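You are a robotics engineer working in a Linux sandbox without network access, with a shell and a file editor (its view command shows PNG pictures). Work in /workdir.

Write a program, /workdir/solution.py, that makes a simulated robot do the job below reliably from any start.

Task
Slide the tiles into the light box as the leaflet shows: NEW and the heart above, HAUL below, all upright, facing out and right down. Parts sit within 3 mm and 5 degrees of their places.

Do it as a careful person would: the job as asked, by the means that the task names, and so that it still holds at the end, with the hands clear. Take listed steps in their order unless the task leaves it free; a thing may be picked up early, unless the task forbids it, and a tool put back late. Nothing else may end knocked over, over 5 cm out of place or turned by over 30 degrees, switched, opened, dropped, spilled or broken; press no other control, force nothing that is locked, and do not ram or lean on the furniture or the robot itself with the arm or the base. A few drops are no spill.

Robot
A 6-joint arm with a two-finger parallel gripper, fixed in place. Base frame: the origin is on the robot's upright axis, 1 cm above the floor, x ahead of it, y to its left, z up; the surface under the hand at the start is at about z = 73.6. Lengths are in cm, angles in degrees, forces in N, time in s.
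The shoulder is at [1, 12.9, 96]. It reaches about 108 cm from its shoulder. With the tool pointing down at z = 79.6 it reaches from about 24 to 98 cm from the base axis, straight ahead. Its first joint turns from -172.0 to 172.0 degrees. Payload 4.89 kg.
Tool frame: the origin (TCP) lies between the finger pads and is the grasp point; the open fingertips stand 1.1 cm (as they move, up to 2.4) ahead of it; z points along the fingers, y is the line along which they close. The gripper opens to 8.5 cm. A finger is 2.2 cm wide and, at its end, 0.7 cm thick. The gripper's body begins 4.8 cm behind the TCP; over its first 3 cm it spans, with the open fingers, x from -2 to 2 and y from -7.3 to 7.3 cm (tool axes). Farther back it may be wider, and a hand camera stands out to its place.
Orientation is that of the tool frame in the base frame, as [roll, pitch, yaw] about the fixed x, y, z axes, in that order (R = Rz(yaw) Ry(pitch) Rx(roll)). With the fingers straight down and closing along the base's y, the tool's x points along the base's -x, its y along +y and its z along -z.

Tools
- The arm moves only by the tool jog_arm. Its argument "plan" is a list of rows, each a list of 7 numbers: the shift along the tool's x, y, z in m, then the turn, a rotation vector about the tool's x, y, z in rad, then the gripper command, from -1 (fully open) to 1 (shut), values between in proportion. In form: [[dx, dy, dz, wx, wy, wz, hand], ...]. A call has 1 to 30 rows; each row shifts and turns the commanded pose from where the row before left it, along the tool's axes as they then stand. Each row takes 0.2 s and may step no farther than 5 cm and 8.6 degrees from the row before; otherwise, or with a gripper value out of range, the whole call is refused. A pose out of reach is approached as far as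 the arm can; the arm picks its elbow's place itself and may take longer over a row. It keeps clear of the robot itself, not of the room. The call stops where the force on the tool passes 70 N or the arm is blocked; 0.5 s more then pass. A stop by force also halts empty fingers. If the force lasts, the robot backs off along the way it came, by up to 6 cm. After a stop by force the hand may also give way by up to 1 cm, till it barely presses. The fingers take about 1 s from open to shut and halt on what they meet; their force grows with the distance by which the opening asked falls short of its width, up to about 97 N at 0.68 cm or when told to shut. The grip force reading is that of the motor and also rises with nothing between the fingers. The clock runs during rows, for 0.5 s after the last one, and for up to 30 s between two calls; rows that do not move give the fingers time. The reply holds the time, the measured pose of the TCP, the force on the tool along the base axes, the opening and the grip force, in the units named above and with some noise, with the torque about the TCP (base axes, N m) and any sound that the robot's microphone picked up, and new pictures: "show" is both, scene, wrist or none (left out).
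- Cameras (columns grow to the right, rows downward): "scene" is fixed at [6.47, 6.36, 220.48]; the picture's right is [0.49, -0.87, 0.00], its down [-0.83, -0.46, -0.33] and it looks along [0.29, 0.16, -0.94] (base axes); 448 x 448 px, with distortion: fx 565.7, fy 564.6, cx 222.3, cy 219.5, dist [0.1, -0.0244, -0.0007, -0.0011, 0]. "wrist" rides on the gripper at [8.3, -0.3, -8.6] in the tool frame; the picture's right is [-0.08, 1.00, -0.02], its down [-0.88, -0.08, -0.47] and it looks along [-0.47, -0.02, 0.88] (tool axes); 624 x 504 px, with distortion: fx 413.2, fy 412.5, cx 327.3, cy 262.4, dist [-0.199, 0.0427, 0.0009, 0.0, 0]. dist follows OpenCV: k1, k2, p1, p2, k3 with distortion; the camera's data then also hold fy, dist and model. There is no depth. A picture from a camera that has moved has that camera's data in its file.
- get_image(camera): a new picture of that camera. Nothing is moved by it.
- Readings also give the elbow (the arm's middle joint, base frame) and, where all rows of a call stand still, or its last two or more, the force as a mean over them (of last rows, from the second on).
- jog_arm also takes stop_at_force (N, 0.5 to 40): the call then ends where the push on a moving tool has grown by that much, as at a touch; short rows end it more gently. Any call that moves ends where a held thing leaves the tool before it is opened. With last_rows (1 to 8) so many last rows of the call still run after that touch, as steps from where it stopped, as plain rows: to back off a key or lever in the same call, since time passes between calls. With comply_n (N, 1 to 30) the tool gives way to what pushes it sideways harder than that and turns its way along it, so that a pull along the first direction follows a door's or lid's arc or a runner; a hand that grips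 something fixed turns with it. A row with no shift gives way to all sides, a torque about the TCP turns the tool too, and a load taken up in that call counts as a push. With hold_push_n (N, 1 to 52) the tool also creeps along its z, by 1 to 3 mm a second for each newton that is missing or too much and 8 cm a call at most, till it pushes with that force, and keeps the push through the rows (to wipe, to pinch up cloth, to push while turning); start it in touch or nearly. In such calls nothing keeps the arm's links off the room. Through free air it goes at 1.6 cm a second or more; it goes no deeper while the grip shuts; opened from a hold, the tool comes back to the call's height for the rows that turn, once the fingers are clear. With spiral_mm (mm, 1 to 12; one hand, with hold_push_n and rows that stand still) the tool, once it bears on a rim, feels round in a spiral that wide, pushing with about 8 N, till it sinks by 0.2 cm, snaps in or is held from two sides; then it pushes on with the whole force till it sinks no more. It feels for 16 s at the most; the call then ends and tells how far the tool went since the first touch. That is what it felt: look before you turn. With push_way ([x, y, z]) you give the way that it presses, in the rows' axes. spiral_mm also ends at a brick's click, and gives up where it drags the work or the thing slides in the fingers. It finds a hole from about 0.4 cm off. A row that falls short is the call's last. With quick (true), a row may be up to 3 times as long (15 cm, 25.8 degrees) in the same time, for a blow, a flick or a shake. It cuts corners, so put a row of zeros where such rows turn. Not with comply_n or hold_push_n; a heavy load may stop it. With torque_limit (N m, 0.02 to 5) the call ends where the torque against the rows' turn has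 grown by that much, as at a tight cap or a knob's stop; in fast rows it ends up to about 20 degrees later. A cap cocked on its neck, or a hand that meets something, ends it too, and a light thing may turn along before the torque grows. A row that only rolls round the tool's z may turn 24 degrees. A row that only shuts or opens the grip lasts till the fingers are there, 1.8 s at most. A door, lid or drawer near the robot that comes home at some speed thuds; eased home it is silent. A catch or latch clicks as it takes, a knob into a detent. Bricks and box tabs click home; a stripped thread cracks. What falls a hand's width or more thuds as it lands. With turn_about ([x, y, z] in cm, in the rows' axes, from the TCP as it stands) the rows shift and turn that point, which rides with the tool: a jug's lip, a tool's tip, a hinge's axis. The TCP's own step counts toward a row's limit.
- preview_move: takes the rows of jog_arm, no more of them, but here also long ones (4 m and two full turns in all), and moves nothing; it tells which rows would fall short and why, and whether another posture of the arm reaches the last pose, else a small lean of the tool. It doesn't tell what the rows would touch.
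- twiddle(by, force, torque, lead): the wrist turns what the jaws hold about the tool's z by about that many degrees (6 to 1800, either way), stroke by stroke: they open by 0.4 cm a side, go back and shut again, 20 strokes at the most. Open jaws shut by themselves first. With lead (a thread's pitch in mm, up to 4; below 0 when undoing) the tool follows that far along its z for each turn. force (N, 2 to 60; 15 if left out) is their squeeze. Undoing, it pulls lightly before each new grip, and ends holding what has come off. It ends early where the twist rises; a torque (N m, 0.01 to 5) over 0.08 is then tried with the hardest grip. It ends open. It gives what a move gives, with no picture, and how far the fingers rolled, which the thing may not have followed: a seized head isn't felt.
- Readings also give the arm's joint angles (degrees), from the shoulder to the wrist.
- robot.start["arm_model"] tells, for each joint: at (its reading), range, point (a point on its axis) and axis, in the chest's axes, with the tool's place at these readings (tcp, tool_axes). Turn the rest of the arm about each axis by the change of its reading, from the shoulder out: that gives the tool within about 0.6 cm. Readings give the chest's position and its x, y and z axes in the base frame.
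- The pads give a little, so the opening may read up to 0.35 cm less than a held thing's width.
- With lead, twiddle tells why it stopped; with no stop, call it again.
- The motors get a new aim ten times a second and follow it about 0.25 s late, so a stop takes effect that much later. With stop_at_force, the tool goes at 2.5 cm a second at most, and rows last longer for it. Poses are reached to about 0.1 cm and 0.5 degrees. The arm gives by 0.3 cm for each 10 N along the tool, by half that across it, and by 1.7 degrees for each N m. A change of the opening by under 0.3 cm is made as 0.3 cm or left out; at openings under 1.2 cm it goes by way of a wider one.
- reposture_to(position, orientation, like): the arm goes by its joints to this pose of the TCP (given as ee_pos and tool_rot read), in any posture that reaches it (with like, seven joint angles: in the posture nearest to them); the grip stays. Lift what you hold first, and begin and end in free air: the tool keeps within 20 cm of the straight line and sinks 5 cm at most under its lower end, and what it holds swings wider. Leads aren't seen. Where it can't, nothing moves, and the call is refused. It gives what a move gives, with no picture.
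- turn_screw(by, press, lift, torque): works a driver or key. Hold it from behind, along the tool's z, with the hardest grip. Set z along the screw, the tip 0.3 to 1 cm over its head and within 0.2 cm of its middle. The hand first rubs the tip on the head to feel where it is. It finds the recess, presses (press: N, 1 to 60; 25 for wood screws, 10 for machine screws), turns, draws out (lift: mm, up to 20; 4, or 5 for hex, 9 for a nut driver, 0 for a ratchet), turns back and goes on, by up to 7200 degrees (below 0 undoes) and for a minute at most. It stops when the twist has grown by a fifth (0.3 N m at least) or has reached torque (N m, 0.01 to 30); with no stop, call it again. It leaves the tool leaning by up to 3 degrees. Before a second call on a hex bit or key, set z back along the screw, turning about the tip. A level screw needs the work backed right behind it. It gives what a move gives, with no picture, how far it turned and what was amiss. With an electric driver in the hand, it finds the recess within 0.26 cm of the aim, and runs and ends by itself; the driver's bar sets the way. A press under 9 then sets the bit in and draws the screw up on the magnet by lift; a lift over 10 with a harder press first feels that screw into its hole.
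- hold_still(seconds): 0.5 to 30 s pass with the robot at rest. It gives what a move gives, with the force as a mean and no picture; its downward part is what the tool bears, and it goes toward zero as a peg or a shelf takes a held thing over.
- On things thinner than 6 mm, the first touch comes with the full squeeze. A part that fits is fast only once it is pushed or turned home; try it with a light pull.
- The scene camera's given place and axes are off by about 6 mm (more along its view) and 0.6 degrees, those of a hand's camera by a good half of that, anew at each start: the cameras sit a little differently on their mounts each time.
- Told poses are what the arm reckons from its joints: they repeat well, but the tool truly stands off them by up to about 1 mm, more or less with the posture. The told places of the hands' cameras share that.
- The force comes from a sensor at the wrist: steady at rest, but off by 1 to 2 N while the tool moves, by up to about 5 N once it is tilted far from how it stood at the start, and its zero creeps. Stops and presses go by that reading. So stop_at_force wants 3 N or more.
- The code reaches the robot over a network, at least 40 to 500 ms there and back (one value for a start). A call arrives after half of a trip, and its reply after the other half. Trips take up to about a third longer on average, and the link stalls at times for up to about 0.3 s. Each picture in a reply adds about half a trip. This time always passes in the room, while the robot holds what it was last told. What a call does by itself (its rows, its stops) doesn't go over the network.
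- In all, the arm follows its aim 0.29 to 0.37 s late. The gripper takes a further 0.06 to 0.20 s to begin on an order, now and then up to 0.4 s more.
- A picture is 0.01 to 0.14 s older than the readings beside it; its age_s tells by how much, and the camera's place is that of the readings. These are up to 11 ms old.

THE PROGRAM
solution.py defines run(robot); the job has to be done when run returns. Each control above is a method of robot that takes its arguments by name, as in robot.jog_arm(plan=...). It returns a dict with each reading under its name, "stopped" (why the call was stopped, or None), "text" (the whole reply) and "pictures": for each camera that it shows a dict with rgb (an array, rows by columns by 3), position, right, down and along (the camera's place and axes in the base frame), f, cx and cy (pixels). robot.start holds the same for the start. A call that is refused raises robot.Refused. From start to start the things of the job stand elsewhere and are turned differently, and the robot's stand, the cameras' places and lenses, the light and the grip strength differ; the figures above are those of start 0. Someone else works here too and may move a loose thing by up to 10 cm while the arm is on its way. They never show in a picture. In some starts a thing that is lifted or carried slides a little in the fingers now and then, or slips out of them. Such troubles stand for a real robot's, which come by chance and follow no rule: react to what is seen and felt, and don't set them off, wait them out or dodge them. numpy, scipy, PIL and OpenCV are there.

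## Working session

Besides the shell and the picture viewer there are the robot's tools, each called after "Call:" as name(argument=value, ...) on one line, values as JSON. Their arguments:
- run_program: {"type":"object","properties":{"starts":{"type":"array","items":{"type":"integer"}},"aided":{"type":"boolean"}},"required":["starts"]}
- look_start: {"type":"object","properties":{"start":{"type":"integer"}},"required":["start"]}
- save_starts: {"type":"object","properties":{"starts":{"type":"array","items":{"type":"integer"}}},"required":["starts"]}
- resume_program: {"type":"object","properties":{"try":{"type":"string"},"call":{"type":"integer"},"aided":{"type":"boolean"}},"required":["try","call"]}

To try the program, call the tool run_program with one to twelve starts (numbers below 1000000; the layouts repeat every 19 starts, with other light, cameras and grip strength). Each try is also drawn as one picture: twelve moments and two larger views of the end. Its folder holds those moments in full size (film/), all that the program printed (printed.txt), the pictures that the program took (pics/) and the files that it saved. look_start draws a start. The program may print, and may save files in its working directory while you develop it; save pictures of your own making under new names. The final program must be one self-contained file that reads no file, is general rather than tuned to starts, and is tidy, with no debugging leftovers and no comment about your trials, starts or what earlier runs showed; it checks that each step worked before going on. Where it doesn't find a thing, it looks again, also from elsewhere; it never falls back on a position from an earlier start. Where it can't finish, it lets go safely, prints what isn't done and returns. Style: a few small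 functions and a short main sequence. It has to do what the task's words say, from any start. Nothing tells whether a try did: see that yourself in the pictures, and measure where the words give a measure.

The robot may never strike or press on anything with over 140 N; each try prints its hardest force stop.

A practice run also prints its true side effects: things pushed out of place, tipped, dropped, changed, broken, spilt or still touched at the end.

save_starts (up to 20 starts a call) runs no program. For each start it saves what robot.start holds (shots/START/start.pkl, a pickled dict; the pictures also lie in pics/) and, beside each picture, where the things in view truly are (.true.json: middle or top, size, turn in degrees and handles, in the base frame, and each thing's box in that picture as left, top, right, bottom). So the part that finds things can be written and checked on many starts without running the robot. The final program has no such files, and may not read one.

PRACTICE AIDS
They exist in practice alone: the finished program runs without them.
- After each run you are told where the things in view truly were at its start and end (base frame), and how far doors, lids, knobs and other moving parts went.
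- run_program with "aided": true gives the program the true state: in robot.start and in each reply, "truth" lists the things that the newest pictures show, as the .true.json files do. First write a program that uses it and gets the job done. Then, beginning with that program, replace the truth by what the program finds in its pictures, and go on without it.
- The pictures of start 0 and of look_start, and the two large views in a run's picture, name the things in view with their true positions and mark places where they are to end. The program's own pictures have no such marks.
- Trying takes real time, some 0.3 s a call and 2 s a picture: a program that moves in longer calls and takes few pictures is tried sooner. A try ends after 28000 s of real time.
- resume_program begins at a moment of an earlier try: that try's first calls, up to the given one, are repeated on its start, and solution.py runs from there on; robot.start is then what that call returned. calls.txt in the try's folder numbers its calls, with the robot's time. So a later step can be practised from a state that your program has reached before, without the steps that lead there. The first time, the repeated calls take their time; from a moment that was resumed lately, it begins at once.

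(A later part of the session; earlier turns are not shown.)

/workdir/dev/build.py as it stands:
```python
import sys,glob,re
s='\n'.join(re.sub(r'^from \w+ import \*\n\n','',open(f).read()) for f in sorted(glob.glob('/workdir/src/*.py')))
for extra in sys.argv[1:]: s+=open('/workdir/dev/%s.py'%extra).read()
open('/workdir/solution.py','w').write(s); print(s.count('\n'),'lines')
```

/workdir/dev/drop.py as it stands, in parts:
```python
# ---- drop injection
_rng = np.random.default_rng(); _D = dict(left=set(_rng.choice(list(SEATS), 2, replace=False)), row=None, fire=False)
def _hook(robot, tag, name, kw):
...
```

View /workdir/dev/a.png

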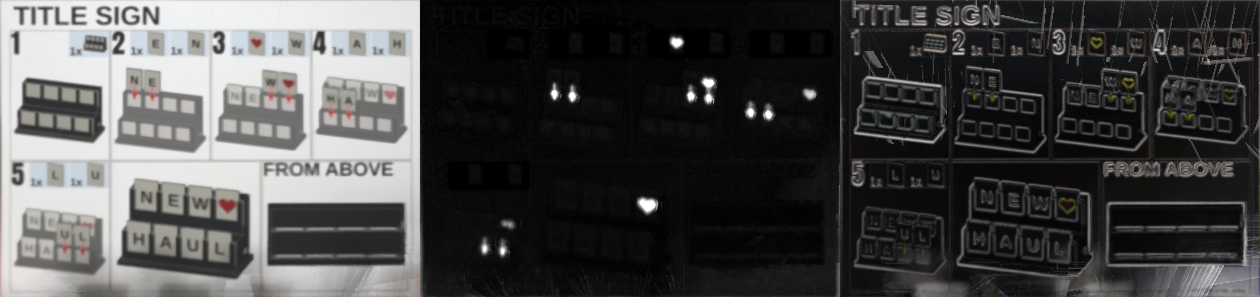

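```bash
cd /workdir && sed -i 's/list(SEATS), 2, replace/list(SEATS), 3, replace/' dev/drop.py && python3 dev/build.py wrap drop && cp -r src dev/src_027
```

```text
1132 lines
```

Call:
run_program(starts=[3006,3009,3025,3030,3069,3072,3073,3079,3046,3048], aided=true)

```text
start 3006: the program ran to its end; ended at 724 s after 332 calls; force stops 0; side effects: none; picture: runs/027_start3006/film.png
truly, at the start (base frame, cm): light box middle [47.6, 52.9, 82.7], turned -27.0 degrees; letter n tile middle [18.3, 72.5, 79.0], turned -40.0 degrees; letter e tile middle [24.4, 67.4, 79.0], turned 140.0 degrees; letter w tile middle [85.3, 25.6, 79.0], turned -40.0 degrees; heart tile middle [79.1, 30.7, 79.0], turned -40.0 degrees; letter h tile middle [21.9, 77.3, 79.0], turned 153.0 degrees; letter a tile middle [97.2, 25.4, 79.0], turned -36.0 degrees; letter u tile middle [85.5, 38.4, 79.0], turned 140.0 degrees; letter l tile middle [36.0, 68.8, 79.0], turned 140.0 degrees
truly, at the end (base frame, cm): light box middle [47.6, 52.9, 82.7], turned -27.0 degrees; letter n tile middle [40.4, 57.8, 88.4], turned -27.0 degrees; letter e tile middle [45.5, 55.2, 88.4], turned -27.0 degrees; letter w tile middle [50.7, 52.5, 88.4], turned -27.0 degrees; heart tile middle [55.8, 49.9, 88.4], turned -27.0 degrees; letter h tile middle [38.2, 53.2, 81.2], turned -27.0 degrees; letter a tile middle [43.3, 50.7, 81.2], turned -27.0 degrees; letter u tile middle [48.3, 48.1, 81.2], turned -27.0 degrees; letter l tile middle [53.5, 45.4, 81.2], turned -27.0 degrees; pink backdrop board middle [59.7, 55.1, 75.6], turned -40.0 degrees; title sign leaflet middle [41.2, 79.8, 88.7], turned -40.0 degrees; letter o tile middle [29.8, 73.9, 79.0], turned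 -40.0 degrees
All tiles are seated.
t 723.9 calls 333 cpu 184 MB 356 ['N', 'E', 'W', 'heart', 'H', 'A', 'U', 'L']

start 3009: the program ran to its end; ended at 678 s after 305 calls; force stops 0; side effects: none; picture: runs/027_start3009/film.png
truly, at the start (base frame, cm): light box middle [57.5, 34.0, 82.1], turned -47.0 degrees; letter n tile middle [31.7, 60.2, 78.4], turned -50.0 degrees; letter e tile middle [89.3, 12.1, 78.4], turned 140.0 degrees; letter w tile middle [36.8, 54.0, 78.4], turned -51.0 degrees; heart tile middle [88.7, 1.6, 78.4], turned 130.0 degrees; letter h tile middle [101.5, 1.8, 78.4], turned -50.0 degrees; letter a tile middle [48.4, 53.3, 78.4], turned -50.0 degrees; letter u tile middle [38.2, 65.6, 78.4], turned 130.0 degrees; letter l tile middle [83.6, 7.7, 78.4], turned -50.0 degrees
truly, at the end (base frame, cm): light box middle [57.6, 34.0, 82.1], turned -47.0 degrees; letter n tile middle [52.4, 41.0, 87.8], turned -47.0 degrees; letter e tile middle [56.4, 36.8, 87.8], turned -47.0 degrees; letter w tile middle [60.2, 32.5, 87.8], turned -48.0 degrees; heart tile middle [64.1, 28.4, 87.8], turned -47.0 degrees; letter h tile middle [48.8, 37.6, 80.6], turned -47.0 degrees; letter a tile middle [52.7, 33.4, 80.6], turned -47.0 degrees; letter u tile middle [56.5, 29.2, 80.6], turned -47.0 degrees; letter l tile middle [60.4, 25.0, 80.6], turned -47.0 degrees; pink backdrop board middle [69.1, 35.4, 75.1], turned -50.0 degrees; title sign leaflet middle [55.6, 63.1, 88.1], turned -50.0 degrees; letter o tile middle [43.3, 59.5, 78.4], turned -50.0 degrees
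All tiles are seated.
t 677.4 calls 306 cpu 125 MB 303 ['N', 'E', 'W', 'heart', 'H', 'A', 'U', 'L']

start 3025: the program ran to its end; ended at 1372 s after 633 calls; force stops 0; side effects: none; picture: runs/027_start3025/film.png
truly, at the start (base frame, cm): light box middle [47.6, 52.9, 82.7], turned -27.0 degrees; letter n tile middle [18.2, 72.5, 79.0], turned -40.0 degrees; letter e tile middle [24.4, 67.4, 79.0], turned 140.0 degrees; letter w tile middle [85.3, 25.6, 79.0], turned -40.0 degrees; heart tile middle [79.1, 30.7, 79.0], turned -40.0 degrees; letter h tile middle [21.9, 77.3, 79.0], turned 153.0 degrees; letter a tile middle [97.2, 25.4, 79.0], turned -36.0 degrees; letter u tile middle [85.4, 38.4, 79.0], turned 140.0 degrees; letter l tile middle [36.0, 68.9, 79.0], turned 140.0 degrees; white carton right bottom flap middle [49.8, 51.2, 148.5], turned to -0.0 degrees (shut 90.0, open 0.0); white carton back bottom flap middle [48.9, 51.4, 149.2], turned to 0.0 degrees (shut 90.0, open 0.0); pink backdrop board middle [59.7, 55.1, 75.6], turned -40.0 degrees; white carton front bottom flap middle [34.8, 63.1, 148.2], turned to 0.0 degrees (shut 90.0, open 0.0); white carton left bottom flap middle [34.4, 63.9, 148.9], turned to 0.0 degrees (shut 90.0, open 0.0); letter o tile middle [29.8, 73.9, 79.0], turned -40.0 degrees; title sign leaflet middle [41.2, 79.8, 88.7], turned -40.0 degrees
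truly, at the end (base frame, cm): light box middle [47.6, 52.9, 82.7], turned -27.0 degrees; letter n tile middle [40.5, 57.7, 88.4], turned -27.0 degrees; letter e tile middle [45.6, 55.1, 88.4], turned -27.0 degrees; letter w tile middle [50.6, 52.5, 88.4], turned -27.0 degrees; heart tile middle [55.7, 49.9, 88.4], turned -27.0 degrees; letter h tile middle [38.1, 53.3, 81.2], turned -27.0 degrees; letter a tile middle [43.3, 50.7, 81.2], turned -27.0 degrees; letter u tile middle [48.4, 48.1, 81.2], turned -27.0 degrees; letter l tile middle [53.5, 45.4, 81.2], turned -28.0 degrees; pink backdrop board middle [59.7, 55.1, 75.6], turned -40.0 degrees; title sign leaflet middle [41.2, 79.8, 88.7], turned -40.0 degrees; letter o tile middle [29.8, 73.9, 79.0], turned -40.0 degrees
truly, parts that move: white carton right bottom flap turns from 90 (shut) to 0 (open) degrees: -0 at the start, -0 to -0 on the way, -0 at the end; white carton back bottom flap turns from 90 (shut) to 0 (open) degrees: 0 at the start, 0 to 0 on the way, 0 at the end; white carton front bottom flap turns from 90 (shut) to 0 (open) degrees: 0 at the start, 0 to 0 on the way, 0 at the end; white carton left bottom flap turns from 90 (shut) to 0 (open) degrees: 0 at the start, 0 to 0 on the way, 0 at the end
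All tiles are seated.
t 1372.2 calls 634 cpu 302 MB 525 ['N', 'E', 'W', 'heart', 'H', 'A', 'U', 'L']

start 3030: the program ran to its end; ended at 744 s after 344 calls; force stops 0; side effects: none; picture: runs/027_start3030/film.png
truly, at the start (base frame, cm): light box middle [47.7, 37.3, 83.0], turned -46.0 degrees; letter n tile middle [95.0, 6.4, 79.3], turned 126.0 degrees; letter e tile middle [30.4, 68.6, 79.3], turned 130.0 degrees; letter w tile middle [81.0, 4.7, 79.3], turned 130.0 degrees; heart tile middle [40.7, 56.3, 79.3], turned 130.0 degrees; letter h tile middle [75.9, 10.8, 79.3], turned 130.0 degrees; letter a tile middle [29.0, 57.0, 79.3], turned 130.0 degrees; letter u tile middle [23.9, 63.2, 79.3], turned 130.0 degrees; letter l tile middle [81.5, 16.0, 79.3], turned 129.0 degrees; pink backdrop board middle [61.4, 38.4, 75.9], turned -50.0 degrees
truly, at the end (base frame, cm): light box middle [47.7, 37.3, 83.0], turned -46.0 degrees; letter n tile middle [42.5, 44.2, 88.7], turned -47.0 degrees; letter e tile middle [46.5, 40.1, 88.7], turned -46.0 degrees; letter w tile middle [50.4, 36.0, 88.7], turned -46.0 degrees; heart tile middle [54.4, 31.8, 88.7], turned -46.0 degrees; letter h tile middle [38.9, 40.8, 81.5], turned -46.0 degrees; letter a tile middle [42.9, 36.6, 81.5], turned -46.0 degrees; letter u tile middle [46.8, 32.5, 81.5], turned -46.0 degrees; letter l tile middle [50.8, 28.4, 81.5], turned -46.0 degrees; pink backdrop board middle [61.4, 38.4, 75.9], turned -50.0 degrees; letter o tile middle [35.6, 62.4, 79.3], turned -50.0 degrees; title sign leaflet middle [47.8, 66.1, 88.9], turned -50.0 degrees
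All tiles are seated.
t 743.8 calls 345 cpu 193 MB 385 ['N', 'E', 'W', 'heart', 'H', 'A', 'U', 'L']

start 3069: the program ran to its end; ended at 898 s after 430 calls; force stops 0; side effects: none; picture: runs/027_start3069/film.png
truly, at the start (base frame, cm): light box middle [55.0, 46.1, 82.1], turned -37.0 degrees; letter n tile middle [43.1, 60.6, 78.4], turned -46.0 degrees; letter e tile middle [85.2, 21.5, 78.4], turned 137.0 degrees; letter w tile middle [27.3, 67.3, 78.4], turned 137.0 degrees; heart tile middle [31.6, 59.8, 78.4], turned 118.0 degrees; letter h tile middle [90.2, 27.0, 78.4], turned 141.0 degrees; letter a tile middle [33.2, 73.5, 78.4], turned 137.0 degrees; letter u tile middle [91.0, 16.0, 78.4], turned -43.0 degrees; letter l tile middle [102.6, 16.1, 78.4], turned 143.0 degrees; letter o tile middle [39.0, 68.0, 78.4], turned -43.0 degrees; title sign leaflet middle [50.7, 73.1, 88.1], turned -43.0 degrees
truly, at the end (base frame, cm): light box middle [55.0, 46.1, 82.1], turned -37.0 degrees; letter n tile middle [48.7, 52.1, 87.8], turned -37.0 degrees; letter e tile middle [53.3, 48.7, 87.8], turned -37.0 degrees; letter w tile middle [57.9, 45.1, 87.8], turned -37.0 degrees; heart tile middle [62.4, 41.7, 87.8], turned -37.0 degrees; letter h tile middle [45.7, 48.1, 80.6], turned -37.0 degrees; letter a tile middle [50.3, 44.7, 80.6], turned -37.0 degrees; letter u tile middle [54.8, 41.2, 80.6], turned -37.0 degrees; letter l tile middle [59.4, 37.7, 80.6], turned -37.0 degrees; pink backdrop board middle [67.5, 47.2, 75.0], turned -43.0 degrees; title sign leaflet middle [50.7, 73.1, 88.1], turned -43.0 degrees; letter o tile middle [39.0, 68.0, 78.4], turned -43.0 degrees
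All tiles are seated.
t 897.9 calls 431 cpu 160 MB 319 ['N', 'E', 'W', 'heart', 'H', 'A', 'U', 'L']

start 3072: the program ran to its end; ended at 649 s after 310 calls; force stops 0; side effects: none; picture: runs/027_start3072/film.png
truly, at the start (base frame, cm): light box middle [50.4, 34.3, 82.2], turned -48.0 degrees; letter n tile middle [77.8, 8.5, 78.5], turned -48.0 degrees; letter e tile middle [24.0, 59.0, 78.5], turned 132.0 degrees; letter w tile middle [28.1, 50.9, 78.5], turned 133.0 degrees; heart tile middle [84.2, 4.5, 78.5], turned 134.0 degrees; letter h tile middle [95.9, 3.2, 78.5], turned 132.0 degrees; letter a tile middle [29.1, 63.2, 78.5], turned 135.0 degrees; letter u tile middle [41.0, 52.7, 78.5], turned 132.0 degrees; letter l tile middle [85.3, 15.2, 78.5], turned -48.0 degrees; letter o tile middle [35.6, 58.7, 78.5], turned -48.0 degrees; title sign leaflet middle [47.7, 62.8, 88.2], turned -48.0 degrees
truly, at the end (base frame, cm): light box middle [50.4, 34.5, 82.2], turned -48.0 degrees; letter n tile middle [45.4, 41.5, 87.9], turned -48.0 degrees; letter e tile middle [49.2, 37.3, 87.9], turned -48.0 degrees; letter w tile middle [53.0, 33.1, 87.9], turned -48.0 degrees; heart tile middle [56.9, 28.8, 87.9], turned -48.0 degrees; letter h tile middle [41.7, 38.2, 80.7], turned -48.0 degrees; letter a tile middle [45.6, 33.9, 80.7], turned -48.0 degrees; letter u tile middle [49.3, 29.8, 80.7], turned -48.0 degrees; letter l tile middle [53.2, 25.5, 80.7], turned -48.0 degrees; pink backdrop board middle [62.3, 35.6, 75.2], turned -48.0 degrees; title sign leaflet middle [47.7, 62.8, 88.2], turned -48.0 degrees; letter o tile middle [35.6, 58.7, 78.5], turned -48.0 degrees
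All tiles are seated.
t 649.4 calls 311 cpu 128 MB 303 ['N', 'E', 'W', 'heart', 'H', 'A', 'U', 'L']

start 3073: the program ran to its end; ended at 653 s after 313 calls; force stops 0; side effects: none; picture: runs/027_start3073/film.png
truly, at the start (base frame, cm): light box middle [52.7, 27.2, 82.3], turned -49.0 degrees; letter n tile middle [100.2, -2.3, 78.6], turned 133.0 degrees; letter e tile middle [87.5, -3.2, 78.6], turned -47.0 degrees; letter w tile middle [33.6, 58.0, 78.6], turned -47.0 degrees; heart tile middle [27.4, 52.2, 78.6], turned -47.0 degrees; letter h tile middle [32.8, 46.3, 78.6], turned -47.0 degrees; letter a tile middle [82.0, 2.7, 78.6], turned 133.0 degrees; letter u tile middle [42.7, 45.4, 78.6], turned 128.0 degrees; letter l tile middle [88.9, 6.7, 78.6], turned 124.0 degrees; title sign leaflet middle [51.1, 56.4, 88.2], turned -47.0 degrees; letter o tile middle [39.0, 52.1, 78.6], turned -47.0 degrees; pink backdrop board middle [66.1, 29.5, 75.2], turned -47.0 degrees
truly, at the end (base frame, cm): light box middle [52.7, 27.2, 82.3], turned -49.0 degrees; letter n tile middle [47.8, 34.3, 88.0], turned -49.0 degrees; letter e tile middle [51.5, 30.0, 88.0], turned -49.0 degrees; letter w tile middle [55.3, 25.7, 88.0], turned -49.0 degrees; heart tile middle [59.1, 21.4, 88.0], turned -49.0 degrees; letter h tile middle [44.0, 30.9, 80.8], turned -49.0 degrees; letter a tile middle [47.7, 26.7, 80.8], turned -48.0 degrees; letter u tile middle [51.6, 22.3, 80.8], turned -49.0 degrees; letter l tile middle [55.3, 18.1, 80.8], turned -49.0 degrees; pink backdrop board middle [66.1, 29.5, 75.2], turned -47.0 degrees; title sign leaflet middle [51.1, 56.4, 88.2], turned -47.0 degrees; letter o tile middle [39.0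, 52.1, 78.6], turned -47.0 degrees
All tiles are seated.
t 652.9 calls 314 cpu 130 MB 306 ['N', 'E', 'W', 'heart', 'H', 'A', 'U', 'L']

start 3079: the program ran to its end; ended at 631 s after 312 calls; force stops 0; side effects: none; picture: runs/027_start3079/film.png
truly, at the start (base frame, cm): light box middle [53.3, 23.3, 82.2], turned -47.0 degrees; letter n tile middle [85.5, -9.3, 78.5], turned 129.0 degrees; letter e tile middle [28.8, 49.6, 78.5], turned -51.0 degrees; letter w tile middle [35.4, 55.0, 78.5], turned 129.0 degrees; heart tile middle [96.5, -9.6, 78.5], turned -53.0 degrees; letter h tile middle [45.5, 42.6, 78.5], turned 129.0 degrees; letter a tile middle [31.3, 42.5, 78.5], turned -34.0 degrees; letter u tile middle [88.2, 3.2, 78.5], turned 129.0 degrees; letter l tile middle [80.0, -6.1, 78.5], turned -43.0 degrees; pink backdrop board middle [66.1, 24.6, 75.1], turned -51.0 degrees; title sign leaflet middle [52.7, 52.4, 88.2], turned -51.0 degrees; letter o tile middle [40.4, 48.8, 78.5], turned -51.0 degrees
truly, at the end (base frame, cm): light box middle [53.3, 23.2, 82.2], turned -47.0 degrees; letter n tile middle [48.2, 30.2, 87.9], turned -47.0 degrees; letter e tile middle [52.1, 26.1, 87.9], turned -47.0 degrees; letter w tile middle [56.0, 21.8, 87.9], turned -47.0 degrees; heart tile middle [59.9, 17.6, 87.9], turned -47.0 degrees; letter h tile middle [44.5, 26.7, 80.7], turned -47.0 degrees; letter a tile middle [48.4, 22.6, 80.7], turned -47.0 degrees; letter u tile middle [52.3, 18.4, 80.7], turned -47.0 degrees; letter l tile middle [56.3, 14.2, 80.7], turned -47.0 degrees; pink backdrop board middle [66.1, 24.6, 75.1], turned -51.0 degrees; title sign leaflet middle [52.7, 52.4, 88.2], turned -51.0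 degrees; letter o tile middle [40.4, 48.8, 78.5], turned -51.0 degrees
All tiles are seated.
t 631.0 calls 313 cpu 131 MB 301 ['N', 'E', 'W', 'heart', 'H', 'A', 'U', 'L']

start 3046: the program ran to its end; ended at 833 s after 375 calls; force stops 0; side effects: none; picture: runs/027_start3046/film.png
truly, at the start (base frame, cm): light box middle [53.2, 39.1, 83.3], turned -49.0 degrees; letter n tile middle [89.0, 8.0, 79.6], turned 135.0 degrees; letter e tile middle [31.2, 54.2, 79.6], turned -52.0 degrees; letter w tile middle [80.6, 13.4, 79.6], turned -49.0 degrees; heart tile middle [44.4, 56.1, 79.6], turned 135.0 degrees; letter h tile middle [27.2, 61.5, 79.6], turned -45.0 degrees; letter a tile middle [90.5, 20.8, 79.6], turned -45.0 degrees; letter u tile middle [33.2, 67.5, 79.6], turned -45.0 degrees; letter l tile middle [103.1, 8.0, 79.6], turned 135.0 degrees; pink backdrop board middle [66.6, 40.0, 76.3], turned -45.0 degrees
truly, at the end (base frame, cm): light box middle [53.1, 39.1, 83.3], turned -49.0 degrees; letter n tile middle [48.2, 46.2, 89.0], turned -49.0 degrees; letter e tile middle [52.0, 41.9, 89.0], turned -49.0 degrees; letter w tile middle [55.8, 37.6, 89.0], turned -49.0 degrees; heart tile middle [59.6, 33.3, 89.0], turned -49.0 degrees; letter h tile middle [44.5, 42.9, 81.8], turned -49.0 degrees; letter a tile middle [48.2, 38.6, 81.8], turned -49.0 degrees; letter u tile middle [52.1, 34.2, 81.8], turned -49.0 degrees; letter l tile middle [55.8, 30.0, 81.8], turned -49.0 degrees; pink backdrop board middle [66.6, 40.0, 76.3], turned -45.0 degrees; letter o tile middle [38.8, 61.8, 79.6], turned -45.0 degrees; title sign leaflet middle [50.7, 66.5, 89.3], turned -45.0 degrees
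All tiles are seated.
t 832.7 calls 376 cpu 199 MB 368 ['N', 'E', 'W', 'heart', 'H', 'A', 'U', 'L']

start 3048: the program ran to its end; ended at 1306 s after 556 calls; force stops 0; side effects: none; picture: runs/027_start3048/film.png
truly, at the start (base frame, cm): light box middle [35.5, 43.3, 82.6], turned -52.0 degrees; letter n tile middle [73.6, 16.7, 78.9], turned 139.0 degrees; letter e tile middle [13.7, 72.0, 78.9], turned 139.0 degrees; letter w tile middle [25.7, 61.5, 78.9], turned -41.0 degrees; heart tile middle [12.7, 57.9, 78.9], turned 119.0 degrees; letter h tile middle [74.2, 29.5, 78.9], turned 139.0 degrees; letter a tile middle [65.4, 20.6, 78.9], turned 131.0 degrees; letter u tile middle [8.1, 65.6, 78.9], turned -41.0 degrees; letter l tile middle [86.2, 19.0, 78.9], turned 139.0 degrees; letter t tile middle [79.6, 11.4, 78.9], turned -41.0 degrees
truly, at the end (base frame, cm): light box middle [35.5, 43.3, 82.6], turned -52.0 degrees; letter n tile middle [31.0, 50.7, 88.3], turned -52.0 degrees; letter e tile middle [34.5, 46.2, 88.3], turned -52.0 degrees; letter w tile middle [38.0, 41.6, 88.3], turned -52.0 degrees; heart tile middle [41.5, 37.2, 88.3], turned -52.0 degrees; letter h tile middle [27.1, 47.6, 81.1], turned -52.0 degrees; letter a tile middle [30.6, 43.1, 81.1], turned -52.0 degrees; letter u tile middle [34.1, 38.6, 81.1], turned -52.0 degrees; letter l tile middle [37.6, 34.1, 81.1], turned -52.0 degrees; pink backdrop board middle [49.0, 47.0, 75.5], turned -41.0 degrees; title sign leaflet middle [31.2, 72.3, 88.5], turned -41.0 degrees; letter o tile middle [19.7, 66.7, 78.9], turned -41.0 degrees
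All tiles are seated.
t 1305.9 calls 557 cpu 426 MB 437 ['N', 'E', 'W', 'heart', 'H', 'A', 'U', 'L']
```

```bash
cd /workdir && ls && ls src dev && cat dev/build.py dev/drop.py dev/wrap.py
```

```text
dev
pics
runs
shots
solution.py
src
start0
trace.txt
dev:
a.png
a12.png
a4.png
a8.png
aided.py
b.png
build.py
c.png
c1.py
c2.py
c3.py
c4.py
c5.py
c6.py
cal.pkl
cases
drop.py
e1.py
e2.py
e3.py
e4.py
e5.py
e6.py
e7.py
e8.py
e9.py
ev.py
f1.py
f2.py
f3.py
f4.py
g1.py
g2.py
g3.py
glyphs.pkl
h1.py
h2.py
h3.py
h4.py
head.py
i1.py
i2.py
i3.py
i4.py
j0.py
j1.py
j2.py
j3.py
j4.py
j5.py
j6.py
j7.pkl
j7.py
k1.py
k2.py
k3.py
k4.py
kin.py
lg.py
lib.py
m0.npy
m003.npy
m1.py
m2.py
m3.py
m4.py
m5.py
m6.py
m7.py
m8.py
m9.py
m_scene0.png
m_scene1.png
m_wrist0.png
m_wrist1.png
m_wrist2.png
mont.py
n1.py
n2.py
o1.txt
o2.txt
resume.py
room.pkl
sh2.py
show.py
src_012
src_015
src_018
src_027
stand.py
sub.py
t1.py
t2.py
t3.py
tiles.pkl
tr.py
wrap.py

src:
a_geo.py
b_see.py
c_arm.py
d_find.py
e_job.py
import sys,glob,re
s='\n'.join(re.sub(r'^from \w+ import \*\n\n','',open(f).read()) for f in sorted(glob.glob('/workdir/src/*.py')))
for extra in sys.argv[1:]: s+=open('/workdir/dev/%s.py'%extra).read()
open('/workdir/solution.py','w').write(s); print(s.count('\n'),'lines')

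# ---- drop injection
_rng = np.random.default_rng(); _D = dict(left=set(_rng.choice(list(SEATS), 3, replace=False)), row=None, fire=False)
def _hook(robot, tag, name, kw):
    arm = _S.get('arm')
    if name != 'jog_arm' or arm is None or not arm.held: return kw
    plan = [list(r) for r in kw['plan']]; hand = max(1 - (arm.width + 1.0) / 4.25, -1)
    if tag == 'pick/go' and arm.held.letter in _D['left']:
        _D['left'].discard(arm.held.letter)
        _D['row'] = None if _rng.random() < .25 else int(_rng.choice([3, 4, 4, 5, 6, 7, 8, 9, 10, 11, 12, 12, 14, 16, 23]))
        if _D['row'] is None:
            _D['fire'] = True; return dict(kw, plan=plan + [[0] * 6 + [hand]])
    elif _D['row'] and tag in ('insert/travel', 'put_down'):
        plan = plan[:_D['row']]; _D['row'] = None; _D['fire'] = True
        for r in plan[-2:]: r[6] = hand
        return dict(kw, plan=plan)
    return kw
def _post(r):
    if _D['fire']: _D['fire'] = False; _p('INJECT'); return dict(r, stopped='injected', text=r['text'] + ' left the tool')
    return r
def _jolt(name):
    f, when = globals()[name], [_rng.integers(0, 40)]
    def g(arm, scene, *a):
        when[0] -= 1
        if when[0] == -1: scene.box.pose = scene.box.pose @ place(*_rng.uniform(-6, 6, 2), 0, _rng.uniform(-15, 15)); _p('INJECT box', name)
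        return f(arm, scene, *a)
    globals()[name] = g
_jolt('insert'); _jolt('unseated')
ATTEMPTS = 12


# ================================================================ dev wrapper
import pickle as _pk, inspect as _ins, time as _time, traceback as _tb
_LOG, _OUT, _S, _run = [], open('trace.txt', 'w'), {'t': 0}, run
np.set_printoptions(suppress=True, precision=2, linewidth=200)
def _p(*a):
    print('%6.1f %4d' % (_S['t'], len(_LOG)), *a, file=_OUT, flush=True)
def _f(P):
    if P is None: return None
    sc = _S.get('scene')
    if sc is not None and sc.room is not None: P = inv(sc.room.pose) @ P
    return np.round(np.r_[P[:3, 3], Rotation.from_matrix(P[:3, :3]).as_euler('xyz', degrees=True)], 2)
class _Robot:
    def __init__(s, r): s.r, s.start, s.Refused = r, r.start, r.Refused; _LOG.append(dict(r.start, tag='start'))
    def __getattr__(s, name):
        def call(**kw):
            tag = '/'.join(f.function for f in _ins.stack(0)[1:][::-1] if f.filename == __file__ and f.function not in ('run', 'g', 'follow', '<listcomp>', 'fit_tile', 'attempt'))
            kw = _hook(s.r, tag, name, kw)
            r = _post(getattr(s.r, name)(**kw)); _S['t'] = r.get('t', _S['t']); _S['truth'] = r.get('truth') or _S.get('truth', [])
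            q = dict(r, tag=tag, mount=View.mount, white=View.white); q['pictures'] = {k: dict(v, rgb=cv2.imencode('.png', v['rgb'])[1]) for k, v in r['pictures'].items()}
            sc = _S.get('scene')
            if r['pictures'] and sc.room: q['scene'] = dict(room=sc.room.pose, leaflet=sc.leaflet.pose, box=sc.box.pose, tiles=[(t.letter, t.pose) for t in sc.tiles], seated=list(sc.seated), released=sc.released)
            if 'ee_pos' in r: _p('     ', tag, len(kw['plan']), r['ee_pos'], r['tool_rot'], r['wrist_force'], r['gripper_width'], (r['stopped'] or '')[:50], r.get('sound', ''), r.get('out of reach, approached as far as the arm can', ''))
            else: _p('      PIC', tag, *['%s%s y%d t%d' % (t['name'].split()[-2], _f(place(*t['centre']))[:3], t['yaw'], t['tilt']) for t in r.get('truth', []) if 'tile' in t['name'] and t.get('tilt', 0) > 1])
            arm = _S.get('arm')
            if r['pictures'] and arm.held:
                q['held'] = H = arm.pose @ arm.held.pose
                for t in r.get('truth', []):
                    if 'tile' in t['name'] and norm(t['centre'] - H[:3, 3]) < 2: _p('inhand', apply(inv(H), [t['centre']])[0], '%.1f %.1f' % (wrap(2 * (t['yaw'] - bearing(H[:, 0]))) / 2, t['tilt']))
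            _LOG.append(q)
            return r
        return call
def _hook(robot, tag, name, kw): return kw
def _post(r): return r
def _trace(name, fmt):
    f = globals()[name]
    def g(*a, **k):
        t0 = _time.process_time(); r = f(*a, **k); _p(name, fmt(r, *a), '[%.0fs]' % (_time.process_time() - t0)); return r
    globals()[name] = g
_tl = lambda sc: ' '.join('%s(%.1f,%.1f,%.1f)' % (t.letter, *_f(t.pose)[:3]) for t in sc.tiles)
_trace('measure', lambda r, sc, t, v: (r, t.letter, _f(t.pose), [round(float(support(t, [x], sc.things(t))), 2) for x in v]))
_trace('survey', lambda r, a, sc: (_f(sc.box.pose), _f(sc.leaflet.pose), View.mount[:3, 3], _tl(sc)))
_trace('look_round', lambda r, a, sc, *_: _tl(sc))
_trace('choose', lambda r, a, sc, l: (l, r and r.letter))
_trace('plan_grip', lambda r, a, sc, t, l: r and '%s %s %s %s %s %s' % (t.letter, _f(t.pose), bool(t.letter == l and slot_depth(a, sc, t, *r)), r[0], r[1][:3, 2], r[1][:3, 0]))
_trace('plan_drag', lambda r, a, sc, t: (_f(t.pose), _f(r[0] @ place(z=3.1)), sc.room.pose[:3, :3].T @ r[1][:3, 3]))
__import__('warnings').filterwarnings('ignore', 'Gimbal')
_print = print
def print(*a, **k):
    if k or 'trying again' not in str(a[0]): _print(*a, **k)
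_trace('find_racked', lambda r, a, sc, v: _tl(sc))
for _n in ('insert', 'unseated'): _trace(_n, lambda r, *a: (r, a[2:]))
_read = read
def read(*a):
    r = _read(*a)
    if _ins.stack(0)[1].function == 'shows': _p('read', [(round(float(x[0]), 2), x[1], round(x[2], 2)) for x in r[:2]])
    return r
_support = support
def support(*a, **k):
    r = _support(*a, **k)
    if _ins.currentframe().f_back.f_code.co_name == 'track_box': _p('boxsup', round(r, 2), (inv(_S['scene'].box.pose) @ a[0].pose)[:3, 3])
    return r
_init = Scene.__init__
def _i(s): _init(s); _S['scene'] = s
Scene.__init__ = _i
_ainit = Arm.__init__
def _ai(s, *a): _ainit(s, *a); _S['arm'] = s
Arm.__init__ = _ai
_sb = Setback.__init__
Setback.__init__ = lambda s, m: (_p('SETBACK', m), Exception.__init__(s, m))[1]
def run(robot):
    try: _run(_Robot(robot))
    except Exception: _p(_tb.format_exc()); print(_tb.format_exc()[-1200:])
    finally: _pk.dump(_LOG, open('log.pkl', 'wb')); print('t', _S['t'], 'calls', len(_LOG), 'cpu', round(_time.process_time()), 'MB', __import__('resource').getrusage(0).ru_maxrss // 1000, _S['scene'].seated)
```

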